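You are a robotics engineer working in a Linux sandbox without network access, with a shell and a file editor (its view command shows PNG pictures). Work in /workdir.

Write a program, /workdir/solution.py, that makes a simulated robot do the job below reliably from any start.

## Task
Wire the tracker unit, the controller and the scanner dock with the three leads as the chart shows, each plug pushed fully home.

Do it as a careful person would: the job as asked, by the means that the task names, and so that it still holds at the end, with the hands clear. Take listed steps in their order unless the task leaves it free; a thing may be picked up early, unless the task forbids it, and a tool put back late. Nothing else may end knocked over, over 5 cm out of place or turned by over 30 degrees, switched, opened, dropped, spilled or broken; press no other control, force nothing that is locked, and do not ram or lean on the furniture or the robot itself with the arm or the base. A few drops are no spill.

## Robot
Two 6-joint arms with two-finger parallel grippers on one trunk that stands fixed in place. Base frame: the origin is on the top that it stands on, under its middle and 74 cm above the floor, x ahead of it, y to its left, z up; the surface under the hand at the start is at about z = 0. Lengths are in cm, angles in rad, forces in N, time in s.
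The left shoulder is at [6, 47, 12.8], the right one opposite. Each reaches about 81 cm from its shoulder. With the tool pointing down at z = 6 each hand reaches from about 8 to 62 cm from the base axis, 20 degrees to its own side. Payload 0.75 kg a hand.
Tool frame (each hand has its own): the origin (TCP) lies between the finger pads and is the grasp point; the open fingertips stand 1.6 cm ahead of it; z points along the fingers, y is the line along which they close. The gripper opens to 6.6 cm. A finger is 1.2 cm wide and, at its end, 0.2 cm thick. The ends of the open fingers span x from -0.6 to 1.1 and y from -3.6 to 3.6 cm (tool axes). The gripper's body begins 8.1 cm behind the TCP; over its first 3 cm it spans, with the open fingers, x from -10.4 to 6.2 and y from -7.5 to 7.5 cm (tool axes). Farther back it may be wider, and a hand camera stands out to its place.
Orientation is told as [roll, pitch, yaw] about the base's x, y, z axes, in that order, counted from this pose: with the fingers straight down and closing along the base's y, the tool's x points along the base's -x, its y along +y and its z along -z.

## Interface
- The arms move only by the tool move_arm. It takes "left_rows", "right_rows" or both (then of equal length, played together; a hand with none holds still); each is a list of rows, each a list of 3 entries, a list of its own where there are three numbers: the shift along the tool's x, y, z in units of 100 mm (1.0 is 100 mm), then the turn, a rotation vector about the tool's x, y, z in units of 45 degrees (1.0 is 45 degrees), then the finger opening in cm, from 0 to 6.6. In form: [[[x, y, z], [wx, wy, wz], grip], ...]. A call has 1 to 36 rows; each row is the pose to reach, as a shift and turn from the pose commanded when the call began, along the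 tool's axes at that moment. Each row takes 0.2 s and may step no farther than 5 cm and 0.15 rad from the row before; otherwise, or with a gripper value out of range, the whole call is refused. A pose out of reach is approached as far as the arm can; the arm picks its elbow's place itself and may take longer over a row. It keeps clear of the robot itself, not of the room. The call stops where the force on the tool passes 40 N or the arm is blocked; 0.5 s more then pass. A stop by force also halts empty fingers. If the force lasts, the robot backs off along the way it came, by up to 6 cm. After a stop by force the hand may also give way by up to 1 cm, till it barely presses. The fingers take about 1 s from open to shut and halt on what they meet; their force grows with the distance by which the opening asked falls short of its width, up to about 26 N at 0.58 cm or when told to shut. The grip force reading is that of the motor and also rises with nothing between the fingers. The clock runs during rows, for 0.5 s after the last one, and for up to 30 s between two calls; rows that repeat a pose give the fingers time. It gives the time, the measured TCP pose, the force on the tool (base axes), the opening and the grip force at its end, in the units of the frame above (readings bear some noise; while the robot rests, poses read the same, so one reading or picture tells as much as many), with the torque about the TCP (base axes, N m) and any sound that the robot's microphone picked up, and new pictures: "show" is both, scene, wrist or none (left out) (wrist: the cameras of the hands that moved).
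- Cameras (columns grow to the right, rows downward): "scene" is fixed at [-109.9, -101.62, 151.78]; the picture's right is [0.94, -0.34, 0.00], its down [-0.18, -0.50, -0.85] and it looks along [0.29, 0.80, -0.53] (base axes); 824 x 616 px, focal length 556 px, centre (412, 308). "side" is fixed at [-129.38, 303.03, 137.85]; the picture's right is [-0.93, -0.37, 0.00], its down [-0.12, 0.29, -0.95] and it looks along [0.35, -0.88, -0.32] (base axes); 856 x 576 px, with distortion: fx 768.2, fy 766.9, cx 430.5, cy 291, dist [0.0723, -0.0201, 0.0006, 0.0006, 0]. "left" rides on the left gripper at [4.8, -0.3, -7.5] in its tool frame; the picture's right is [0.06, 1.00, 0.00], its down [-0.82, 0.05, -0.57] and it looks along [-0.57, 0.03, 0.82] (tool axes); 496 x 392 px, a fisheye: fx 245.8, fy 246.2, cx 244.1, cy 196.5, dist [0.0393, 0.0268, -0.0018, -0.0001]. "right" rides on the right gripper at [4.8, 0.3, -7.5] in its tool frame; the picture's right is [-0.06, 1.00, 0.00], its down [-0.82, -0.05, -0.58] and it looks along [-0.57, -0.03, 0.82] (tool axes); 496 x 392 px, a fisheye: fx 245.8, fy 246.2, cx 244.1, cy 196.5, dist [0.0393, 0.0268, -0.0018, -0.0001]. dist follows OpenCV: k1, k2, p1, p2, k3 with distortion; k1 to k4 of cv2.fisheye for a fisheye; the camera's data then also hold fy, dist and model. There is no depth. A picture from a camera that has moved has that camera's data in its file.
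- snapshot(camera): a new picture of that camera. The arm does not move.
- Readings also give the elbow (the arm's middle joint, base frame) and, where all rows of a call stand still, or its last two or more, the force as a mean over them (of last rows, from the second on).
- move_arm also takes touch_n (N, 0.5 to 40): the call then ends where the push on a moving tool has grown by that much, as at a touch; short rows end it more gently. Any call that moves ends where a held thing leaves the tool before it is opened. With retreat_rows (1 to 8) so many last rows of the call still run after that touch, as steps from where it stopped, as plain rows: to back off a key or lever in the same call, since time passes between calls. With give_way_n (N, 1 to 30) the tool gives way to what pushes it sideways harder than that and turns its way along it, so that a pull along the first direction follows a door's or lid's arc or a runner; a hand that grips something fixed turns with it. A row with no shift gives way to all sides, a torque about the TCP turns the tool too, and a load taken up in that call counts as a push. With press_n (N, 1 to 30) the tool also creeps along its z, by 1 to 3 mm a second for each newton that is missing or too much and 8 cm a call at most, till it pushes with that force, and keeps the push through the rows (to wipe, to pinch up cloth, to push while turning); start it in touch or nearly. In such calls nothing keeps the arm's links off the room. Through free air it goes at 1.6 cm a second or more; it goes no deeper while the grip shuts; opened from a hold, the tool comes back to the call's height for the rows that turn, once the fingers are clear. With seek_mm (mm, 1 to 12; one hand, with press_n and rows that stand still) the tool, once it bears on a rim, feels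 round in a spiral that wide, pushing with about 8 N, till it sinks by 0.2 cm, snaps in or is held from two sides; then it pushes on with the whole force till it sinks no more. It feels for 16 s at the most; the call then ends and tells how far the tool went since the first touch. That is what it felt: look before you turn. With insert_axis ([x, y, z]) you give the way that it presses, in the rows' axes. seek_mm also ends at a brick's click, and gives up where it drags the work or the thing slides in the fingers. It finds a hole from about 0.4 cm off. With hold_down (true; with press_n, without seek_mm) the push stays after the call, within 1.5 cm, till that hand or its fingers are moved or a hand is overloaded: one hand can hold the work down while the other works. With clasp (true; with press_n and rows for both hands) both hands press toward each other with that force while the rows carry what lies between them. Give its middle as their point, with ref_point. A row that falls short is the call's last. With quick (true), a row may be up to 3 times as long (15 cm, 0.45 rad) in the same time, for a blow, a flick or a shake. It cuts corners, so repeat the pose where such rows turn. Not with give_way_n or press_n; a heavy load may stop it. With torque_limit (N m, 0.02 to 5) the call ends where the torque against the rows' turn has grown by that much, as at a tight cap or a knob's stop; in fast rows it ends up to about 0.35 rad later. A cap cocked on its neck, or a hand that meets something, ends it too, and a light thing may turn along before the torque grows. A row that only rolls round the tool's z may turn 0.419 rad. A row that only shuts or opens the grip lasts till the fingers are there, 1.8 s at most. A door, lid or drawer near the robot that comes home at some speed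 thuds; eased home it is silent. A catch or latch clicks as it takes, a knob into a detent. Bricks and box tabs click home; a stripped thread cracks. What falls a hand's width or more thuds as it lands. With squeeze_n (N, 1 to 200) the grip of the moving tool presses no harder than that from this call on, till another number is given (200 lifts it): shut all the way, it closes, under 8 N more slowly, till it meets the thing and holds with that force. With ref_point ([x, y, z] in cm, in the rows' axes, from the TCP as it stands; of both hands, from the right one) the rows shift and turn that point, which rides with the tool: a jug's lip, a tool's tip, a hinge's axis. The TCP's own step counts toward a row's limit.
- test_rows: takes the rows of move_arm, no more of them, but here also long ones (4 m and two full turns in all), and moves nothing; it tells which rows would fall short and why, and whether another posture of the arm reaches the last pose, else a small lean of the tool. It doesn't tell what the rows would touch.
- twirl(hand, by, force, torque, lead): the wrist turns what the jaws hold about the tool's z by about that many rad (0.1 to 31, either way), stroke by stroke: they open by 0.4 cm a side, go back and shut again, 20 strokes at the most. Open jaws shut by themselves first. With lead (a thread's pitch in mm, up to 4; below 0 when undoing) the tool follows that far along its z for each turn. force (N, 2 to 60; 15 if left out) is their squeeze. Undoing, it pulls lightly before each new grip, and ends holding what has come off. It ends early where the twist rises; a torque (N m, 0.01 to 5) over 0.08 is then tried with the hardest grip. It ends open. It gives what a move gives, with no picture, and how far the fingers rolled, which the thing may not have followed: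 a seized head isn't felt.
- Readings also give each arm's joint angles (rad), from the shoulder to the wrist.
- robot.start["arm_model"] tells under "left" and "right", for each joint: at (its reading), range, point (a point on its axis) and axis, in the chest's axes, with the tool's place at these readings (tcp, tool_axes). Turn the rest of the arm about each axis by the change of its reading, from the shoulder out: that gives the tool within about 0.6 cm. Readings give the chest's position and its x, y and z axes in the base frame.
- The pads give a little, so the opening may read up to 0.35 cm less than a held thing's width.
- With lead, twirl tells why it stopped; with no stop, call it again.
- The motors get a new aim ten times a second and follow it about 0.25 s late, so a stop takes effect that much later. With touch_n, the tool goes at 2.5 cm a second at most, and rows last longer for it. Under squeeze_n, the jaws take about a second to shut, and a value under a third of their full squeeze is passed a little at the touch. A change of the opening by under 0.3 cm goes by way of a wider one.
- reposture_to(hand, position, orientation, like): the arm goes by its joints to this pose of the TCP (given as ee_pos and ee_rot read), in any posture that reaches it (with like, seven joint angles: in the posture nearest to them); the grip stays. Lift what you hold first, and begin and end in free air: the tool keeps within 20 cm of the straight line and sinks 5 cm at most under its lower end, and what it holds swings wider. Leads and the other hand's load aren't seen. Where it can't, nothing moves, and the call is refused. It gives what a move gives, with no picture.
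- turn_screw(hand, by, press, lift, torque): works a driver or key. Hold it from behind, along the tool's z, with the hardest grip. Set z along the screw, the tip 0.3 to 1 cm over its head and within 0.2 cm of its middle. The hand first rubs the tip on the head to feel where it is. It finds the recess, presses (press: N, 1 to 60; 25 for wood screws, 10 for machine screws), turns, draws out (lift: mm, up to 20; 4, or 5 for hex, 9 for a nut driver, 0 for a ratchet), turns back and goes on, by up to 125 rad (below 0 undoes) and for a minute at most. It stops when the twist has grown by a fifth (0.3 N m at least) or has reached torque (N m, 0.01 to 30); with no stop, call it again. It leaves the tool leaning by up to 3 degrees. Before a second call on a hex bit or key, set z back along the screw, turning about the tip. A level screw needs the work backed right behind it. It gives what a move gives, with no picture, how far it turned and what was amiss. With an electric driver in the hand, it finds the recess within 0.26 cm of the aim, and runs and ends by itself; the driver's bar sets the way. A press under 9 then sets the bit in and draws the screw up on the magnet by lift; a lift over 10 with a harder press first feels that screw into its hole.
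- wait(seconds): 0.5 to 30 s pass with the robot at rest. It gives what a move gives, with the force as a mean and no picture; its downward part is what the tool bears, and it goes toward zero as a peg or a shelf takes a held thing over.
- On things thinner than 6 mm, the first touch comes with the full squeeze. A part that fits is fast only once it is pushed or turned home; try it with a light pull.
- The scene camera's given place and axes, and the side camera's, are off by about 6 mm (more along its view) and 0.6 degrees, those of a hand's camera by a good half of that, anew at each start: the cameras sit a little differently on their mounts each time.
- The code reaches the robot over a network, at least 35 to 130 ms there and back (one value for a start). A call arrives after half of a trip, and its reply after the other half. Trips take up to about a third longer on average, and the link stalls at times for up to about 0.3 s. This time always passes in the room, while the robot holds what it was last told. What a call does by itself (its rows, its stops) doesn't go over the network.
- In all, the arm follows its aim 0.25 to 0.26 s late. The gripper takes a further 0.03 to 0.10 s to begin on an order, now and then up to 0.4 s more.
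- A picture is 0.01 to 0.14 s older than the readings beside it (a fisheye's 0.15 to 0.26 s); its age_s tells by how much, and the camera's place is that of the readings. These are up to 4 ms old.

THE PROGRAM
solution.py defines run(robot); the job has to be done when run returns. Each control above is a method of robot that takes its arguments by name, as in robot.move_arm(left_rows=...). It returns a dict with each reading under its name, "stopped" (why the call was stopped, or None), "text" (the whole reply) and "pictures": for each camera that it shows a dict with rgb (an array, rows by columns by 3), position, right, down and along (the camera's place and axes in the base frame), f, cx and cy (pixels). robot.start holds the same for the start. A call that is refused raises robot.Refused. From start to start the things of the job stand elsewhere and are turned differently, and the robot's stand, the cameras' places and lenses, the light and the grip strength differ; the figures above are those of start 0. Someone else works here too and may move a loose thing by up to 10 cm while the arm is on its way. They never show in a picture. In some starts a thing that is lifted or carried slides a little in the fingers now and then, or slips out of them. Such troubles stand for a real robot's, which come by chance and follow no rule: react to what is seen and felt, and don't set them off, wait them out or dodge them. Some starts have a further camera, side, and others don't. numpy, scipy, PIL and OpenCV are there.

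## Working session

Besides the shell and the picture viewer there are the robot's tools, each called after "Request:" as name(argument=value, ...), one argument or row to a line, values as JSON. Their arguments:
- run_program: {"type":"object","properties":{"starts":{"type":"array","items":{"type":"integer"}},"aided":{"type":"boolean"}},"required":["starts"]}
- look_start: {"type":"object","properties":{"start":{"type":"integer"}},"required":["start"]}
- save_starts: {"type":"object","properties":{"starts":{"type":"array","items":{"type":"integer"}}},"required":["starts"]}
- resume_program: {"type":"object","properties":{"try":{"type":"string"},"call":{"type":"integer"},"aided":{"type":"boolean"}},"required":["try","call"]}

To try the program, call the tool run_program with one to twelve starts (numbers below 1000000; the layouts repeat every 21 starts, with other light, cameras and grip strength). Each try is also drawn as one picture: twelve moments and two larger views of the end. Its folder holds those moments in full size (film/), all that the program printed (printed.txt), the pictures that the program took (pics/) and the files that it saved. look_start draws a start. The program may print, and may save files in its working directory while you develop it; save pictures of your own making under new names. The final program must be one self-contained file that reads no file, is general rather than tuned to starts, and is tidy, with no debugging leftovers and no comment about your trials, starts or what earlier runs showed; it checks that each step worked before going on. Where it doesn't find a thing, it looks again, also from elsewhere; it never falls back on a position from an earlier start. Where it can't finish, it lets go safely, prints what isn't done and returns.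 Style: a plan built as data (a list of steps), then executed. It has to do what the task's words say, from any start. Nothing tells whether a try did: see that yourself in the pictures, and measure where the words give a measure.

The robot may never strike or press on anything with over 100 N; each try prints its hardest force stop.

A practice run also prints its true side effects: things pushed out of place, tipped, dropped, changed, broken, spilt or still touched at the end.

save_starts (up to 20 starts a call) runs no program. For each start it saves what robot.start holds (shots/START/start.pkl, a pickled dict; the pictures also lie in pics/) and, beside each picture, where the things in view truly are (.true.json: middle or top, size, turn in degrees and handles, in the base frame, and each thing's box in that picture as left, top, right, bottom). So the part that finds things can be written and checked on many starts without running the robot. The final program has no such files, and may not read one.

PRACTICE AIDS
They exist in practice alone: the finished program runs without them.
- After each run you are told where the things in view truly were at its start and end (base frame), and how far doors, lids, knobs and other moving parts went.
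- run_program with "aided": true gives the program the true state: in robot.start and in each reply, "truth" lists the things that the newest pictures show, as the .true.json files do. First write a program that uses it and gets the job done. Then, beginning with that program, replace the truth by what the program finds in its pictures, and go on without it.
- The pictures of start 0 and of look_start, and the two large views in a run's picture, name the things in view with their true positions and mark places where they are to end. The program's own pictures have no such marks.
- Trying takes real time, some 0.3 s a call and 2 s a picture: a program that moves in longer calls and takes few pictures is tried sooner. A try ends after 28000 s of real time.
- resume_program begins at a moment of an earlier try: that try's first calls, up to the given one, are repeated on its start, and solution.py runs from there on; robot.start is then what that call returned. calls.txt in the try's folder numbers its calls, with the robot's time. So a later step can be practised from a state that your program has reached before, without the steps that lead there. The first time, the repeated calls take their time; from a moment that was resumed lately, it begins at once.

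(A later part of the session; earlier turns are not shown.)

```bash
cd /workdir; ls; cat mk.sh; wc -l src/*.py; cat src/a_base.py
```

```text
__pycache__
ba.py
ba2.py
lib.py
mk.sh
mont.py
pics
plugs.py
runs
shape.py
shape2.py
shots
solution.py
src
start0
t1.py
t10.py
t11.py
t12.py
t13.py
t2.py
t3.py
t4.py
t5.py
t6.py
t7.py
t8.py
t9.py
vis.py
cat src/a_base.py src/b_plug.py src/c_hand.py src/d_job.py > solution.py
if [ "$1" != clean ]; then cat src/dbg.py >> solution.py; fi
if [ -n "$2" ]; then cat src/$2.py >> solution.py; fi
python3 -m py_compile solution.py
  470 src/a_base.py
  144 src/b_plug.py
  179 src/c_hand.py
  503 src/d_job.py
   68 src/dbg.py
   49 src/exp1.py
   24 src/exp2.py
   33 src/exp3.py
   58 src/exp4.py
   67 src/exp5.py
   30 src/exp6.py
 1625 total
from collections import deque, namedtuple
from itertools import combinations, islice, permutations, product

import cv2
import numpy as np
from scipy.ndimage import map_coordinates
from scipy.spatial.transform import Rotation

# Lengths are in cm and angles in rad. Poses are 4 x 4 matrices. Units, sockets and plugs have
# their x along the way of insertion and their z up.

UNITS = {  # width, depth, spacing of the sockets, sockets from left to right with their kind
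    "tracker unit": (16.0, 12.0, 7.5, (("SYNC", "jack"), ("DATA", "usb"))),
    "controller": (30.0, 15.0, 7.0, (("NETWORK", "usb"), ("CAMERA", "usb"),
                                     ("LAMP", "barrel"), ("SENSOR", "barrel"))),
    "scanner dock": (16.0, 12.0, 7.5, (("POWER", "barrel"), ("TRIGGER", "jack"))),
}
UNIT_HEIGHT = 10.0
SOCKET_HEIGHT = 5.0
BEZEL = 2.6
HOLES = {"jack": (0.36, 0.36), "barrel": (0.32, 0.32), "usb": (0.665, 0.465)}  # half sizes

# The outline of a shut finger in the tool's axes, as the hand camera sees it.
TIP_REAR, TIP_FRONT = np.array([0.82, 0.04, 1.64]), np.array([-0.145, -0.02, 1.48])
ROOT_FRONT, ROOT_REAR = np.array([-2.86, 0.75, -5.99]), np.array([1.92, 2.58, -3.98])
FINGER_OUTLINE = np.array([
    ROOT_REAR, TIP_REAR, TIP_FRONT, ROOT_FRONT, [-2.4, 0.8, -9.0], [1.95, 2.45, -8.5],
    [1.95, 2.35, -7.15], [1.86, 2.45, -6.0], [2.27, 2.47, -5.75], [2.44, 2.42, -4.55],
    [2.42, 2.0, -4.35]])
WIDE_OPEN = 6.6
SAFE_HEIGHT = 14.0
PLAY = np.array([0.0055, 0.009, 0.0075, 0.002, 0.0025, 0.0035])  # dead band of each joint
STIFFNESS = np.array([68.0, 220.0, 220.0, 65.0, 160.0, 16.0]) * 100  # of each joint, N cm / rad
FINGERS_DOWN = np.diag([-1.0, 1.0, -1.0])


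class Trouble(Exception):
    """A step has not worked."""


# ---------------------------------------------------------------------------------- geometry

def pose(position=(0, 0, 0), rotation=None):
    T = np.eye(4)
    T[:3, 3] = position
    if rotation is not None:
        T[:3, :3] = rotation
    return T


def euler(roll, pitch, yaw):
    return Rotation.from_euler("xyz", [roll, pitch, yaw]).as_matrix()


def tool_pose(position, roll=0.0, pitch=0.0, yaw=0.0):
    return pose(position, euler(roll, pitch, yaw) @ FINGERS_DOWN)


def flat_pose(x, y, yaw, z=0.0):
    return pose((x, y, z), euler(0, 0, yaw))


def inverse(T):
    return pose(-T[:3, :3].T @ T[:3, 3], T[:3, :3].T)


def place(T, points):
    return np.asarray(points, float) @ T[:3, :3].T + T[:3, 3]


def nudged(T, twist):
    """T shifted by twist[:3] and turned about its own origin by twist[3:], in the outer axes."""
    twist = np.asarray(twist, float)
    return pose(T[:3, 3] + twist[:3], cv2.Rodrigues(twist[3:])[0] @ T[:3, :3])


def shifted(T, shift):
    return pose(T[:3, 3] + shift, T[:3, :3])


def twist_between(A, B):
    turn = Rotation.from_matrix(B[:3, :3] @ A[:3, :3].T).as_rotvec()
    return np.r_[B[:3, 3] - A[:3, 3], turn]


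def apart(A, B):
    """One measure for how far poses differ in place and in turn."""
    return np.sqrt(np.sum(((A - B) * [14, 14, 14, 1]) ** 2, (-2, -1)))


def line(A, B, step, turn=0.1):
    """Evenly spaced poses after A up to B."""
    twist = twist_between(A, B)
    count = int(max(np.linalg.norm(twist[:3]) / step, np.linalg.norm(twist[3:]) / turn)) + 1
    return [nudged(A, twist * k / count) for k in range(1, count + 1)]


def lean_of(T):
    """Roll, pitch and yaw of a tool's pose."""
    return Rotation.from_matrix(T[:3, :3] @ FINGERS_DOWN).as_euler("xyz")


def heading(T):
    return np.arctan2(T[1, 0], T[0, 0])


def wrapped(angle):
    return (angle + np.pi) % (2 * np.pi) - np.pi


def unit_vectors(v):
    return v / (np.linalg.norm(v, axis=-1, keepdims=True) + 1e-12)


def robust_fit(residuals, x, prior, scale, rounds=3):
    """Gauss-Newton with a Cauchy loss on residuals(x) and a plain square loss on prior(x)."""
    x = np.array(x, float)

    def stacked(v):
        return np.r_[residuals(v), prior(v)]

    for _ in range(rounds):
        r = stacked(x)
        J = np.stack([(stacked(x + step) - r) / 1e-5 for step in 1e-5 * np.eye(len(x))], 1)
        weight = 1 / np.sqrt(1 + (r / scale) ** 2)
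        weight[len(r) - len(prior(x)):] = 1
        x -= np.linalg.lstsq(J * weight[:, None], r * weight, rcond=None)[0]
    return x


# ---------------------------------------------------------------------------------- pictures

class View:
    """A fisheye picture of a hand camera, with the pose of the tool when it was taken."""

    def __init__(self, picture, read, gap):
        self.rgb = np.ascontiguousarray(picture["rgb"])
        self.smooth = cv2.GaussianBlur(self.rgb.astype(np.float32), (0, 0), 0.5)
        self.focal = np.array([picture["f"], picture["fy"]], float)
        self.centre = np.array([picture["cx"], picture["cy"]], float)
        self.dist = np.array(picture["dist"], float)
        axes = np.array([picture["right"], picture["down"], picture["along"]], float).T
        camera = pose(picture["position"], Rotation.from_matrix(axes).as_matrix())
        self.mount = inverse(read) @ camera
        self.read, self.tool, self.gap = read, read, gap
        self.hidden = None

    @property
    def camera(self):
        return self.tool @ self.mount

    def _stretch(self, angle):
        a, k = np.minimum(angle ** 2, 2.5), self.dist
        return 1 + a * (k[0] + a * (k[1] + a * (k[2] + a * k[3])))

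    def project(self, points, camera=None):
        camera = self.camera if camera is None else camera
        q = (np.asarray(points, float) - camera[:3, 3]) @ camera[:3, :3]
        r = np.hypot(q[..., 0], q[..., 1]) + 1e-12
        angle = np.arctan2(r, q[..., 2])
        return q[..., :2] * (angle * self._stretch(angle) / r)[..., None] * self.focal + self.centre

    def rays(self, pixels):
        m = (np.asarray(pixels, float) - self.centre) / self.focal
        angle = r = np.linalg.norm(m, axis=-1) + 1e-12
        for _ in range(12):
            angle = r / self._stretch(angle)
        local = np.concatenate([m * (np.sin(angle) / r)[..., None], np.cos(angle)[..., None]], -1)
        return local @ self.camera[:3, :3].T

    def at_height(self, pixels, z):
        rays, origin = self.rays(pixels), self.camera[:3, 3]
        return origin + rays * ((z - origin[2]) / np.minimum(rays[..., 2], -0.02))[..., None]

    def mask_fingers(self):
        """Marks the pixels that show the fingers or lie outside the lens' circle."""
        mask = np.zeros(self.rgb.shape[:2], np.uint8)
        steps = np.linspace(0, 1, 8, endpoint=False)[:, None, None]
        outline = FINGER_OUTLINE + steps * (np.roll(FINGER_OUTLINE, -1, 0) - FINGER_OUTLINE)
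        outline = outline.transpose(1, 0, 2).reshape(-1, 3) + [0, self.gap / 2, 0]
        for side in (1, -1):
            pixels = self.project(outline * [1, side, 1], self.mount)
            cv2.fillPoly(mask, [np.round(pixels).astype(np.int32)], 1)
        rows, columns = np.indices(mask.shape)
        mask[np.hypot(columns - self.centre[0], rows - self.centre[1]) > 280] = 1
        self.hidden = cv2.dilate(mask, np.ones((7, 7), np.uint8)) > 0

    def shows(self, pixels, hidden=None):
        hidden = self.hidden if hidden is None else hidden
        limit = np.array(hidden.shape[::-1]) - 1
        spot = np.clip(np.round(pixels), 0, limit).astype(int)
        inside = np.all((pixels > 3) & (pixels < limit - 3), -1)
        return inside & ~hidden[spot[..., 1], spot[..., 0]]


def sample(image, pixels):
    return map_coordinates(image, [pixels[..., 1], pixels[..., 0]], order=1, mode="nearest")


def trace_edges(image, pixels, normals, reach):
    """The places near the pixels where the image falls fastest along the normals, and how fast."""
    offsets = np.arange(-reach - 1, reach + 1.01, 0.5)
    line = pixels[:, None] + normals[:, None] * offsets[:, None]
    sideways = (normals[:, ::-1] * [1, -1])[:, None]
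    profile = sum(sample(image, line + k * sideways) for k in (-1, 0, 1)) / 3
    fall, offsets = profile[:, :-2] - profile[:, 2:], offsets[1:-1]
    best = np.clip(np.argmax(fall * np.exp(-0.5 * (offsets / reach) ** 2), 1), 1, len(offsets) - 2)
    before, peak, after = (fall[np.arange(len(best)), best + k] for k in (-1, 0, 1))
    fine = np.clip(0.5 * (before - after) / np.minimum(before - 2 * peak + after, -1e-6), -1, 1)
    return pixels + normals * (offsets[best] + 0.5 * fine)[:, None], peak


def image_normals(view, points, tangents, outward, camera=None):
    """The pixels of points on edges, and the edges' normals in the picture, turned outward."""
    pixels = view.project(points, camera)
    along = unit_vectors(view.project(points + 0.01 * tangents, camera) - pixels)
    normals = along[:, ::-1] * [1, -1]
    away = view.project(points + 0.01 * outward, camera) - pixels
    return pixels, normals * np.where(np.sum(normals * away, 1) < 0, -1, 1)[:, None]


def calibrate_mount(views):
    """The camera's true pose on its hand, from the outline of the fingers."""
    parts = ((ROOT_REAR, TIP_REAR, np.linspace(0.3, 0.96, 14), (0, 1, 0)),
             (TIP_REAR, TIP_FRONT, (0.25, 0.5, 0.75), (0, -1, 0)),
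             (TIP_FRONT, ROOT_FRONT, np.linspace(0.03, 0.75, 14), (0, -1, 0)))
    edge = np.array([(a + (b - a) * t, b - a, out) for a, b, ts, out in parts for t in ts])
    edge[:, 0, 1] += views[0].gap / 2
    points, tangents, outward = np.r_[edge, edge * [1, -1, 1]].transpose(1, 0, 2)
    view, lights = views[0], np.minimum([v.smooth.max(2) for v in views], 130)
    darkness, brightest = -lights.mean(0), lights.max(0)
    _, normals = image_normals(view, points, tangents, outward, view.mount)
    shifts = np.array(list(product(*(np.arange(-span, span + 0.01, 0.1) for span in (0.9, 0.9, 1.4)))))
    pixels = view.project(points - shifts[:, None], view.mount)
    contrast = sample(brightest, pixels + 3 * normals) - sample(brightest, pixels - 3 * normals)
    x = np.r_[shifts[np.argmax(contrast.sum(1))], 0, 0, 0]
    for reach in (5, 3, 2, 2):
        pixels, normals = image_normals(view, points, tangents, outward, nudged(view.mount, x))
        found, strength = trace_edges(darkness, pixels, normals, reach)

        def residuals(v):
            off = view.project(points, nudged(view.mount, v)) - found
            return np.sum(off * normals, 1)[strength > 4] / 0.3

        x = robust_fit(residuals, x, lambda v: v / [0.5, 0.5, 0.8, 0.004, 0.004, 0.004], reach / 2)
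    return nudged(view.mount, x)


# ------------------------------------------------------------------------------------- units

def socket_offsets(unit):
    _, _, spacing, sockets = UNITS[unit]
    return spacing * ((len(sockets) - 1) / 2 - np.arange(len(sockets)))


def face_edges(unit):
    """Points on the edges of a unit's face: x, y, z, the way to the darker side, a weight."""
    width, _, _, sockets = UNITS[unit]
    rows = [(0.12, y, 0.19, 0, 1, 0.5) for y in np.linspace(-0.46, 0.46, int(1.5 * width)) * width]

    def rectangle(y, a, b, steps, way):
        for t in steps:
            for s in (1, -1):
                rows.append((0, y + s * a, SOCKET_HEIGHT + t * b, s * way, 0, 1))
                rows.append((0, y + t * a, SOCKET_HEIGHT + s * b, 0, s * way, 1))

    for y, (_, kind) in zip(socket_offsets(unit), sockets):
        rectangle(y, BEZEL / 2, BEZEL / 2, np.linspace(-0.8, 0.8, 7), 1)
        a, b = HOLES[kind]
        if kind == "usb":
            rectangle(y, a, b, (-0.5, 0, 0.5), -1)
        else:
            rows += [(0, y + a * np.cos(t), SOCKET_HEIGHT + b * np.sin(t), -np.cos(t), -np.sin(t), 1)
                     for t in np.arange(8) * np.pi / 4]
    return np.array(rows, float)


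FACE_EDGES = {unit: face_edges(unit) for unit in UNITS}


def find_bezels(view):
    """The light squares with a dark hole: (pixel, whether the hole is round)."""
    gray = view.smooth.min(2)
    groups = []
    for level in range(30, 240, 7):
        contours, tree = cv2.findContours((gray > level).astype(np.uint8), cv2.RETR_CCOMP,
                                          cv2.CHAIN_APPROX_NONE)
        for i, contour in enumerate(contours):
            area = cv2.contourArea(contour)
            if tree[0, i, 3] >= 0 or tree[0, i, 2] < 0 or not 80 < area < 9000:
                continue
            hole = max((contours[j] for j in np.flatnonzero(tree[0, :, 3] == i)), key=cv2.contourArea)
            share = cv2.contourArea(hole) / area
            hull = cv2.convexHull(contour)
            quad = cv2.approxPolyDP(hull, 0.05 * cv2.arcLength(hull, True), True)
            middle = hole[:, 0].mean(0)
            if (0.02 < share < 0.4 and area > 0.92 * cv2.contourArea(hull) and len(quad) == 4
                    and cv2.contourArea(quad) > 0.82 * area
                    and np.linalg.norm(middle - quad[:, 0].mean(0)) < 0.12 * np.sqrt(area)):
                group = next((g for g in groups if np.linalg.norm(g[0][0] - middle) < 4), None)
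                if group is None:
                    groups.append(group := [])
                group.append((middle, share < 0.185))
    return [group[len(group) // 2] for group in groups if len(group) > 1]


def bezels_by_unit(view):
    """The bezels in a picture, sorted by the colour around them: (place, pixel, round hole)."""
    marks = {unit: [] for unit in UNITS}
    for pixel, is_round in find_bezels(view):
        spot = view.at_height(pixel, SOCKET_HEIGHT)
        below = view.project(spot + [[0, y, z] for y in (-1, 0, 1) for z in (-2.2, -2.8)])
        bezel = view.project(spot + [[0, y, z] for y in (-0.95, 0.95) for z in (-0.5, 0, 0.5)])
        red, green = (np.median(sample(view.smooth[..., c], below)) for c in range(2))
        light = np.median(sample(view.smooth[..., 1], bezel))
        if green < 0.75 * light and spot[0] < 45:
            unit = ("tracker unit" if red > 1.8 * green + 10 else
                    "controller" if green > 0.365 * light else "scanner dock")
            marks[unit].append((spot, pixel, is_round))
    return marks


def match_unit(unit, marks):
    """The unit's pose, as one picture has it, if that shows a bezel for each of its sockets."""
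    offsets, kinds = socket_offsets(unit), [kind != "usb" for _, kind in UNITS[unit][3]]
    for row in combinations(sorted(marks, key=lambda mark: -mark[0][1]), len(offsets)):
        spots = np.array([spot[:2] for spot, _, _ in row])
        steps = -np.diff(spots, axis=0) / UNITS[unit][2]
        across = steps.mean(0)
        if (np.abs(steps - across).max() < 0.2 and 0.72 < across[1] < 1.3 and abs(across[0]) < 0.6
                and sum(mark[2] != kind for mark, kind in zip(row, kinds)) < len(kinds) / 2):
            pairs = [((0, y, SOCKET_HEIGHT), mark[1]) for y, mark in zip(offsets, row)]
            return (*spots.mean(0), np.arctan2(-across[0], across[1])), pairs
    return None


class Bench:
    """Where the three units stand, and where a hand truly is among them."""

    def __init__(self):
        self.units = {}
        self.plugged = {}  # socket: colour of the plug in it

    def socket(self, name):
        for unit, (_, _, _, sockets) in UNITS.items():
            for y, (label, _) in zip(socket_offsets(unit), sockets):
                if label == name:
                    return self.units[unit] @ pose((0, y, SOCKET_HEIGHT))

    def clearance(self, poses, points):
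        """The least distance from the units and their plugs to points that ride on these poses."""
        world = np.concatenate([place(T, points) for T in poses])
        boxes = [(self.socket(name), (-2.7, 0, 0), (2.7, 0.9, 0.9)) for name in self.plugged]
        for unit, (width, depth, _, _) in UNITS.items():
            half = np.array([depth, width, UNIT_HEIGHT]) / 2
            boxes.append((self.units[unit], half * [1, 0, 1], half))
        return min(np.linalg.norm(np.maximum(np.abs(place(inverse(T), world) - middle) - half, 0), axis=1).min()
                   for T, middle, half in boxes)

    def survey(self, views_by_hand):
        """Finds the units, and the true tool pose of each view, from all the views together."""
        views = [view for group in views_by_hand for view in group]
        for view in views:
            view.tool = view.read
        marks = [bezels_by_unit(view) for view in views]
        guesses, pairs = [], []
        for unit in UNITS:
            matches = [(view, match_unit(unit, own[unit])) for view, own in zip(views, marks)]
            matches = [(view, *match) for view, match in matches if match]
            if not matches:
                raise Trouble(f"the {unit} is not found")
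            guesses.append(np.median([guess for _, guess, _ in matches], 0))
            pairs += [(unit, point, view, pixel) for view, _, row in matches for point, pixel in row]

        def unpack(x):
            self.units = {unit: flat_pose(*x[3 * k:3 * k + 3]) for k, unit in enumerate(UNITS)}
            for view, error in zip(views, x[9:].reshape(-1, 6)):
                view.tool = nudged(view.read, error)

        def prior(x):
            rows, ends = [], np.cumsum([len(group) for group in views_by_hand])[:-1]
            for own in np.split(x[9:].reshape(-1, 6), ends):
                rows += [own / ([0.8] * 3 + [0.1] * 3), np.diff(own, axis=0) / ([0.3] * 3 + [0.015] * 3)]
            return np.concatenate(rows).ravel()

        def misses(v):
            unpack(v)
            return np.ravel([view.project(place(self.units[unit], point)) - pixel
                             for unit, point, view, pixel in pairs])

        def misfits(v):
            unpack(v)
            return np.concatenate([self._misfit(view, own) for view, own in zip(views, edges)])

        x = robust_fit(misses, np.r_[np.ravel(guesses), np.zeros(6 * len(views))], prior, 10, rounds=5)
        for scale in (3, 1):
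            unpack(x)
            pairs = [(unit, (0, y, SOCKET_HEIGHT), view, pixel)
                     for view, own in zip(views, marks) for unit in UNITS for _, pixel, _ in own[unit]
                     for y in socket_offsets(unit)
                     if np.linalg.norm(view.at_height(pixel, SOCKET_HEIGHT)
                                       - place(self.units[unit], (0, y, SOCKET_HEIGHT))) < 2.5]
            x = robust_fit(misses, x, prior, scale)
        for reach in (4, 3, 2):
            unpack(x)
            edges = [self._match_edges(view, reach) for view in views]
            x = robust_fit(misfits, x, prior, reach / 2)
        agreeing = np.concatenate([own[0] for own in edges])[np.abs(misfits(x)) < 2]
        for k, unit in enumerate(UNITS):
            if np.sum(agreeing == k) < 0.9 * len(FACE_EDGES[unit]) or np.abs(prior(x)).max() > 4:
                raise Trouble(f"the {unit} is not seen clearly")

    def _face_points(self):
        return np.concatenate([place(self.units[unit], FACE_EDGES[unit][:, :3]) for unit in UNITS])

    def _visible_edges(self, view, hidden=None):
        table = np.concatenate(list(FACE_EDGES.values()))
        owner = np.concatenate([[k] * len(FACE_EDGES[unit]) for k, unit in enumerate(UNITS)])
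        turn = np.array([self.units[unit][:3, :3] for unit in UNITS])[owner]
        darker = np.einsum("nij,nj->ni", turn[:, :, 1:], table[:, 3:5])
        points = self._face_points()
        pixels, normals = image_normals(view, points, np.cross(darker, turn[:, :, 0]), darker)
        sight = points - view.camera[:3, 3]
        distance = np.linalg.norm(sight, axis=1)
        facing = np.sum(sight * turn[:, :, 0], 1) / distance
        keep = np.flatnonzero(view.shows(pixels, hidden) & (facing > 0.3) & (distance < 90 * facing))
        return owner[keep], keep, pixels[keep], normals[keep], table[keep, 5]

    def _match_edges(self, view, reach, hidden=None):
        owner, index, pixels, normals, weight = self._visible_edges(view, hidden)
        found, strength = trace_edges(view.smooth.min(2), pixels, normals, reach)
        return [column[strength > 5] for column in (owner, index, found, normals, weight)]

    def _misfit(self, view, edges):
        _, index, found, normals, weight = edges
        return np.sum((view.project(self._face_points()[index]) - found) * normals, 1) * weight / 0.25

    def locate(self, view, spread, hidden=None):
        """Corrects view.tool by the units in the picture; returns how many edge points agree."""
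        guess, x = view.tool, np.zeros(6)
        _, _, pixels, normals, weight = self._visible_edges(view, hidden)
        if len(pixels) < 15:
            return 0
        gray = view.smooth.min(2)
        shifts = np.stack(np.meshgrid(*[np.arange(-14, 15.0)] * 2), -1).reshape(-1, 1, 2)
        fall = sample(gray, pixels + shifts - 1.5 * normals) - sample(gray, pixels + shifts + 1.5 * normals)
        score = np.clip(fall, -25, 25) @ weight * np.exp(-np.sum(shifts[:, 0] ** 2, 1) / 1500)
        goal, points = pixels + shifts[np.argmax(score)], self._face_points()[self._visible_edges(view, hidden)[1]]

        def misses(v):
            view.tool = nudged(guess, v)
            return np.ravel(view.project(points) - goal) / 5

        x = robust_fit(misses, x, lambda v: v / spread, 10)
        for reach in (5, 3, 2, 2):
            view.tool = nudged(guess, x)
            edges = self._match_edges(view, reach, hidden)

            def misfits(v):
                view.tool = nudged(guess, v)
                return self._misfit(view, edges)

            x = robust_fit(misfits, x, lambda v: v / spread, reach / 2)
        good = int(np.sum(np.abs(misfits(x)) < 2.5))
        if good < max(15, 0.4 * len(pixels)) or np.abs(x / spread).max() > 5:
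            view.tool = guess
            return 0
        return good
```

```bash
cd /workdir; cat src/b_plug.py; cat src/c_hand.py
```

```text
# ------------------------------------------------------------------------------------- plugs

def rings(*profile):
    """Points on a body of revolution about x, from (x, radius) pairs."""
    angles = np.arange(32) * np.pi / 16
    return np.array([(x, r * np.cos(a), r * np.sin(a)) for x, r in profile for a in angles])


def chamfered(*profile):
    """Corners of a bar along x, from (x, half width, half height, chamfer) sections."""
    return np.array([(x, sy * (w - c * k), sz * (h - c * (1 - k))) for x, w, h, c in profile
                     for sy in (1, -1) for sz in (1, -1) for k in (0, 1)])


# A plug's origin is the middle of the front of its body, which lies on the socket when home.
ROUND_BODY = rings((0, 0.756), (-0.6, 0.803), (-2.24, 0.81), (-2.8, 0.76), (-3.095, 0.57))
SQUARE_BODY = chamfered((0, 0.87, 0.785, 0.23), (-0.025, 0.895, 0.81, 0.23),
                        (-2.8, 0.895, 0.81, 0.23), (-3.005, 0.685, 0.6, 0.23))
ROUND_BOOT, SQUARE_BOOT = rings((-3.095, 0.417), (-4.17, 0.29)), rings((-3.005, 0.432), (-4.2, 0.292))
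CABLE_END = rings((-4.25, 0.3), (-5.5, 0.3))
Lead = namedtuple("Lead", "kind tints body boot pin length")
LEADS = {  # tints: the mixes of red, green and blue in which the lead stands out
    "blue": Lead("usb", np.float32([(-0.7, -0.3, 1)]), SQUARE_BODY, SQUARE_BOOT,
                 chamfered((0, 0.6, 0.39, 0), (1.2, 0.6, 0.39, 0)), 1.2),
    "green": Lead("barrel", np.float32([(-0.7, 1, -0.3)]), ROUND_BODY, ROUND_BOOT,
                  rings((0, 0.28), (0.95, 0.28)), 0.95),
    "yellow": Lead("jack", np.float32([(0, 1, -1), (1, 0, -1)]), ROUND_BODY, ROUND_BOOT,
                   rings((0, 0.32), (3.0, 0.32)), 3.0),
}
MIDDLE = pose((-1.5, 0, 0))
PLUG_RADIUS = 0.8


def covered(view, T, *parts, margin=2):
    """The pixels that these convex parts of a plug cover."""
    mask = np.zeros(view.hidden.shape, np.uint8)
    for part in parts:
        hull = cv2.convexHull(np.round(view.project(place(T, part))).astype(np.int32))
        cv2.fillConvexPoly(mask, hull, 1)
    return cv2.dilate(mask, np.ones((2 * margin + 1,) * 2, np.uint8)) > 0


def silhouette(view, T, body, count=80):
    """Points along the outline of a convex part, with their pixels and outward normals."""
    pixels = view.project(place(T, body))
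    corners = cv2.convexHull(pixels.astype(np.float32), returnPoints=False)[:, 0]
    following = np.roll(corners, -1)
    sides = pixels[following] - pixels[corners]
    run = np.r_[0, np.cumsum(np.linalg.norm(sides, axis=1))]
    where = np.interp(np.linspace(0, run[-1], count, endpoint=False), run, np.arange(len(run)))
    k, share = where.astype(int), (where % 1)[:, None]
    points = body[corners[k]] * (1 - share) + body[following[k]] * share
    spots = pixels[corners[k]] + sides[k] * share
    normals = unit_vectors(sides[k, ::-1] * [1, -1])
    normals *= np.sign(np.sum(normals * (spots - pixels.mean(0)), 1))[:, None]
    return points, spots, normals


def likeness(rgb, colour):
    """From 0 to 1, how much each pixel has the lead's colour, whatever the light."""
    amount = np.min(rgb @ LEADS[colour].tints.T, -1)
    return np.clip(np.minimum(amount / (rgb.max(-1) + 8) / 0.45, amount / 40) * 2 - 1, 0, 1)


def fit_plug(view, colour, guess, spread, pinched=False):
    """Fits a plug to its outline. spread tells how sure the guess is, along and about the plug's
    own axes. Returns the pose and the share of the outline that agrees with it."""
    lead = LEADS[colour]
    hidden = np.zeros_like(view.hidden) if pinched else view.hidden
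    coarse, fine = 100 * likeness(view.smooth, colour), view.smooth @ lead.tints[0]
    darkness, x = -view.smooth.max(2), np.zeros(6)

    def moved(v):
        return guess @ MIDDLE @ nudged(np.eye(4), v) @ inverse(MIDDLE)

    def edges(part, count, image, behind, reach):
        points, pixels, normals = silhouette(view, moved(x), part, count)
        seen = view.shows(pixels, hidden | behind)
        found, strength = trace_edges(image, pixels, normals, reach)
        weight = np.clip(strength / (np.percentile(strength, 70) + 1), 0, 1) * (strength > 3)
        if pinched and reach < 3:  # the fingers shade the middle of the body
            weight *= np.where(np.abs(points[:, 0] + 1.4) < 0.9, 0.25, 1)
        return [column[seen] for column in (points, found, normals, weight)]

    def offsets(v):
        return np.sum((view.project(place(moved(v), points)) - found) * normals, 1)

    for reach in (16, 12, 8, 5, 3, 2, 1.5, 1.5):
        parts = [edges(lead.body, 80, coarse if reach > 2 else fine, covered(view, moved(x), lead.boot), reach)]
        if reach < 4:
            from_behind = place(inverse(moved(x)), view.camera[:3, 3])[0] < -3.3
            behind = covered(view, moved(x), CABLE_END, *([] if from_behind else [lead.body]), margin=0)
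            parts.append(edges(lead.boot, 36, darkness, behind, reach))
        points, found, normals, weight = (np.concatenate(column) for column in zip(*parts))
        if np.count_nonzero(weight) < 20:
            return guess, 0.0
        x = robust_fit(lambda v: offsets(v) * weight / 0.4, x, lambda v: v / spread * max(1, reach / 2), reach)
    return moved(x), np.sum((np.abs(offsets(x)) < 1.0) & (weight > 0.05)) / max(len(points), 70)


CELL = 0.25
TABLE = np.stack(np.meshgrid(np.arange(-6, 42, CELL), np.arange(-62, 62, CELL), [PLUG_RADIUS],
                             indexing="ij"), -1)[:, :, 0]
ON_TABLE = np.array([0.5, 0.5, 0.15, 0.02, 0.05, 0.1])


def from_above(view, hidden):
    """The pixel of each cell of the table, and whether the picture shows it steeply enough."""
    pixels = view.project(TABLE)
    steep = np.linalg.norm(TABLE - view.camera[:3, 3], axis=-1) < 2.1 * view.camera[2, 3]
    return pixels, view.shows(pixels, hidden) & steep


def find_plugs(view, colour, hidden):
    """The plugs of a colour that lie on the table, as (pose, agreeing share of the outline)."""
    amount, light = likeness(view.smooth, colour) * ~hidden, view.smooth.max(2)
    pixels, shown = from_above(view, hidden)
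    blobs = cv2.GaussianBlur(sample(amount, pixels) * shown, (0, 0), 0.7 / CELL)
    peaks = (blobs > 0.42) & (blobs == cv2.dilate(blobs, np.ones((19, 19), np.uint8)))
    body = [(x, y, 0) for x in np.linspace(-2.7, -0.3, 5) for y in (-0.45, 0, 0.45)]
    around = [(x, y, 0) for x in (-2.7, -1.5, -0.3) for y in (-1.4, 1.4)] + [(0.6, 0, 0), (1.2, 0, 0)]
    boot, cable = [(-3.55, 0, 0), (-3.9, 0, 0)], [(-4.7, 0, 0), (-5.1, 0, -0.1)]
    plugs = []
    for spot in TABLE[peaks]:
        guesses = [flat_pose(spot[0] + dx, spot[1] + dy, yaw, PLUG_RADIUS) @ inverse(MIDDLE)
                   for dx in (-0.5, 0, 0.5) for dy in (-0.5, 0, 0.5) for yaw in np.arange(32) * np.pi / 16]

        def seen(image, points, poses):
            return sample(image, view.project([place(T, points) for T in poses])).mean(1)

        def score(poses):
            dark = 1 - seen(light, boot, poses) / (seen(light, around, poses) + 1)
            return (2 * seen(amount, body, poses) - seen(amount, around, poses)
                    + 0.7 * dark + 0.5 * seen(amount, cable, poses))

        first = guesses[np.argmax(score(guesses))]
        turned = first @ MIDDLE @ flat_pose(0, 0, np.pi) @ inverse(MIDDLE)
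        fits = [fit_plug(view, colour, guess, ON_TABLE) for guess in (first, turned)]
        best = max(fits, key=lambda fit: fit[1] + score([fit[0]])[0])
        if best[1] > 0.5 and score([best[0]])[0] > 1.2:
            plugs.append(best)
    return plugs


# ------------------------------------------------------------------------------------- hands

def hand_points(gap):
    """Points on the fingers and on the lower end of the gripper's body, in the tool's axes."""
    tips = np.array([(x, y, z) for x, _, z in (TIP_REAR, TIP_FRONT) for y in (0, 0.25)])
    roots = np.array([(x, y, -8.1) for x in (2.8, -3.6) for y in (0.7, 3.4)])
    finger = np.linspace(tips, roots, 20).reshape(-1, 3) + [0, gap / 2, 0]
    body = list(product(np.linspace(-10.4, 6.2, 10), np.linspace(-7.5, 7.5, 9), (-8.1, -11.1)))
    return np.r_[finger, finger * [1, -1, 1], body]


class Hand:
    """One arm. Poses given to it are true poses: it allows for the error of its readings and
    for the dead band of its joints."""

    def __init__(self, robot, name):
        self.robot, self.name = robot, name
        self.side = 1 if name == "left" else -1
        self.model = robot.start["arm_model"][name]
        self.chest = np.array(robot.start["chest position"], float)
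        self.shoulder = np.array(self.model["point"][0][:2]) + self.chest[:2]
        self.rest = tool_pose((24, 38 * self.side, 25))
        self.mount = None
        self.errors = []  # (pose as read, twist from there to the true pose)
        self._take(robot.start)
        self.commanded, self.grip = self.read, WIDE_OPEN
        self.sag = np.zeros(6)  # the middle of each joint's dead band
        self.heard = ""

    def _take(self, reply):
        self.read = tool_pose(reply[self.name + "_ee_pos"], *reply[self.name + "_ee_rot"])
        self.joints = np.delete(reply[self.name + "_joint angles"], 2)
        self.gap = reply[self.name + "_finger_gap"]

    def kinematics(self, joints):
        """The tool's pose and the Jacobian at these joint angles."""
        model, T, axes, points = self.model, pose(self.chest), [], []
        for j, angle in zip((0, 1, 3, 4, 5, 6), joints):
            axis, point = unit_vectors(np.array(model["axis"][j])), np.array(model["point"][j])
            axes.append(T[:3, :3] @ axis)
            points.append(place(T, point))
            turn = cv2.Rodrigues(axis * (angle - model["at"][j]))[0]
            T = T @ pose(point - turn @ point, turn)
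        T = T @ pose(model["tcp"], Rotation.from_matrix(np.transpose(model["tool_axes"])).as_matrix())
        return T, np.r_[np.cross(axes, T[:3, 3] - np.array(points)).T, np.transpose(axes)]

    def joints_for(self, T, joints):
        for _ in range(4):
            now, J = self.kinematics(joints)
            joints = joints + np.clip(np.linalg.lstsq(J, twist_between(now, T), rcond=1e-4)[0], -0.3, 0.3)
        return joints

    def error_at(self, T):
        if not self.errors:
            return np.zeros(6)
        reads, errors = (np.array(column) for column in zip(*self.errors))
        weight = 0.7 ** np.arange(len(reads))[::-1].clip(0, 6) / (apart(reads, T) + 1.5) ** 4
        return np.average(errors, 0, weight)

    @property
    def tool(self):
        return nudged(self.read, self.error_at(self.read))

    def _rows(self, poses):
        back = self.commanded[:3, :3].T
        twists = [twist_between(self.commanded, T) for T in poses]
        return {self.name + "_rows": [
            [(back @ t[:3] / 10).tolist(), (back @ t[3:] / (np.pi / 4)).tolist(), float(self.grip)]
            for t in twists]}

    def play(self, poses):
        """Runs commanded poses, one to a row. Tells whether all of them were within reach."""
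        rows = [T for a, b in zip([self.commanded] + poses, poses) for T in line(a, b, 4.0, 0.13)]
        self.heard, reached = "", True
        while rows:
            part, rows = rows[:36], rows[36:]
            reply = self.robot.move_arm(**self._rows(part))
            self._take(reply)
            self.commanded = part[-1]
            self.heard += str(reply.get("heard", ""))
            reached &= "out of reach" not in reply["text"]
            if "the commanded pose is now the measured one" in reply["text"]:
                self.commanded, self.sag = self.read, np.zeros(6)
            if reply["stopped"]:
                raise Trouble(reply["stopped"])
        return reached

    def as_read(self, T):
        return nudged(T, -self.error_at(T))

    def reaches(self, poses):
        """Whether the arm could go through these true poses."""
        keep = np.unique(np.linspace(0, len(poses) - 1, 36).round().astype(int))
        try:
            reply = self.robot.test_rows(**self._rows([self.as_read(poses[k]) for k in keep]))
        except self.robot.Refused:
            return False
        return "fall short" not in reply["text"]

    def lead(self):
        """How far each joint's command lies ahead of the joint."""
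        J = self.kinematics(self.joints)[1]
        return np.linalg.lstsq(J, twist_between(self.read, self.commanded), rcond=1e-4)[0]

    def move(self, *goals, grip=None, speed=3.0):
        """Goes along straight lines through the goals, speed cm to a row."""
        self.grip = self.grip if grip is None else grip
        goals = [self.read] + [self.as_read(goal) for goal in goals]
        start, joints, commands = self.joints, self.joints, []
        lean = np.clip((self.lead() - self.sag) / PLAY, -1, 1)
        for T in (T for a, b in zip(goals, goals[1:]) for T in line(a, b, speed, 0.11)):
            before, joints = joints, self.joints_for(T, joints)
            step = joints - before
            lean = np.where(np.abs(step) > 0.0008, np.sign(step), lean)
            commands.append(nudged(T, self.kinematics(joints)[1] @ (self.sag + lean * PLAY)))
        if self.play(commands + commands[-1:] * 2):
            lead = self.lead()
            moved = (np.abs(self.joints - start) > 0.003) & (np.abs(step) > 0.0008)
            sag = np.where(moved, lead - lean * PLAY, np.clip(self.sag, lead - PLAY, lead + PLAY))
            self.sag = np.clip(sag, -0.04, 0.04)
        elif apart(self.read, goals[-1]) > 1.5:
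            raise Trouble(f"the {self.name} hand does not reach that far")

    def settle(self, goal, tolerance=0.1, **options):
        """Moves to the goal and corrects until the readings agree with it."""
        for _ in range(3):
            self.move(goal, **options)
            if np.linalg.norm(self.tool[:3, 3] - goal[:3, 3]) < tolerance:
                break

    def radius(self, T):
        return np.linalg.norm(T[:2, 3] - self.shoulder)

    def swing(self, start, goal):
        """Poses from start to goal that keep away from the arm's base and unwind the wrist."""
        places, angles = np.array([start[:3, 3], goal[:3, 3]]), np.array([lean_of(start), lean_of(goal)])
        radii = np.minimum([self.radius(start), self.radius(goal)], 30)
        count = int(max(np.linalg.norm(places[1] - places[0]) / 2.5, np.ptp(angles, axis=0).max() / 0.1)) + 1
        poses = []
        for share in np.arange(1, count + 1) / count:
            position, least, lean = ((1 - share) * ends[0] + share * ends[1] for ends in (places, radii, angles))
            out = position[:2] - self.shoulder
            position[:2] = self.shoulder + out * max(1, min(least, 22) / np.linalg.norm(out))
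            poses.append(tool_pose(position, *lean))
        return poses

    def way_over(self, start, goal, height=SAFE_HEIGHT):
        """Poses up from start, across at a height and down to the goal."""
        a, b = (shifted(T, (0, 0, max(0, height - T[2, 3]))) for T in (start, goal))
        return line(start, a, 2.5) + self.swing(a, b) + line(b, goal, 2.5)

    def travel(self, goal, grip=WIDE_OPEN):
        self.move(*self.way_over(self.tool, goal), grip=grip)

    def bear(self, goal, force, point):
        """Commands what it takes to push with this force at this point while standing at the goal.
        A fading shake of the joints takes their friction out."""
        T = nudged(goal, -self.error_at(self.read))
        J = self.kinematics(self.joints)[1]
        lead = self.sag + J.T @ np.r_[force, np.cross(point - goal[:3, 3], force)] / STIFFNESS
        shake = [nudged(T, J @ (lead + k * PLAY)) for k in (1.5, -1.3, 1.1, -0.9, 0.7, 0) for _ in range(2)]
        self.play(line(self.commanded, shake[-1], 0.7) + shake + shake[-1:])

    def set_grip(self, grip):
        self.grip = grip
        self.play([self.commanded] * 3)

    def snap(self):
        reply = self.robot.snapshot(camera=self.name)
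        view = View(reply["pictures"][self.name], self.read, self.gap)
        if self.mount is not None:
            view.mount, view.tool = self.mount, self.tool
            view.mask_fingers()
        return view

    def learn(self, view):
        self.errors.append((view.read, twist_between(view.read, view.tool)))
```

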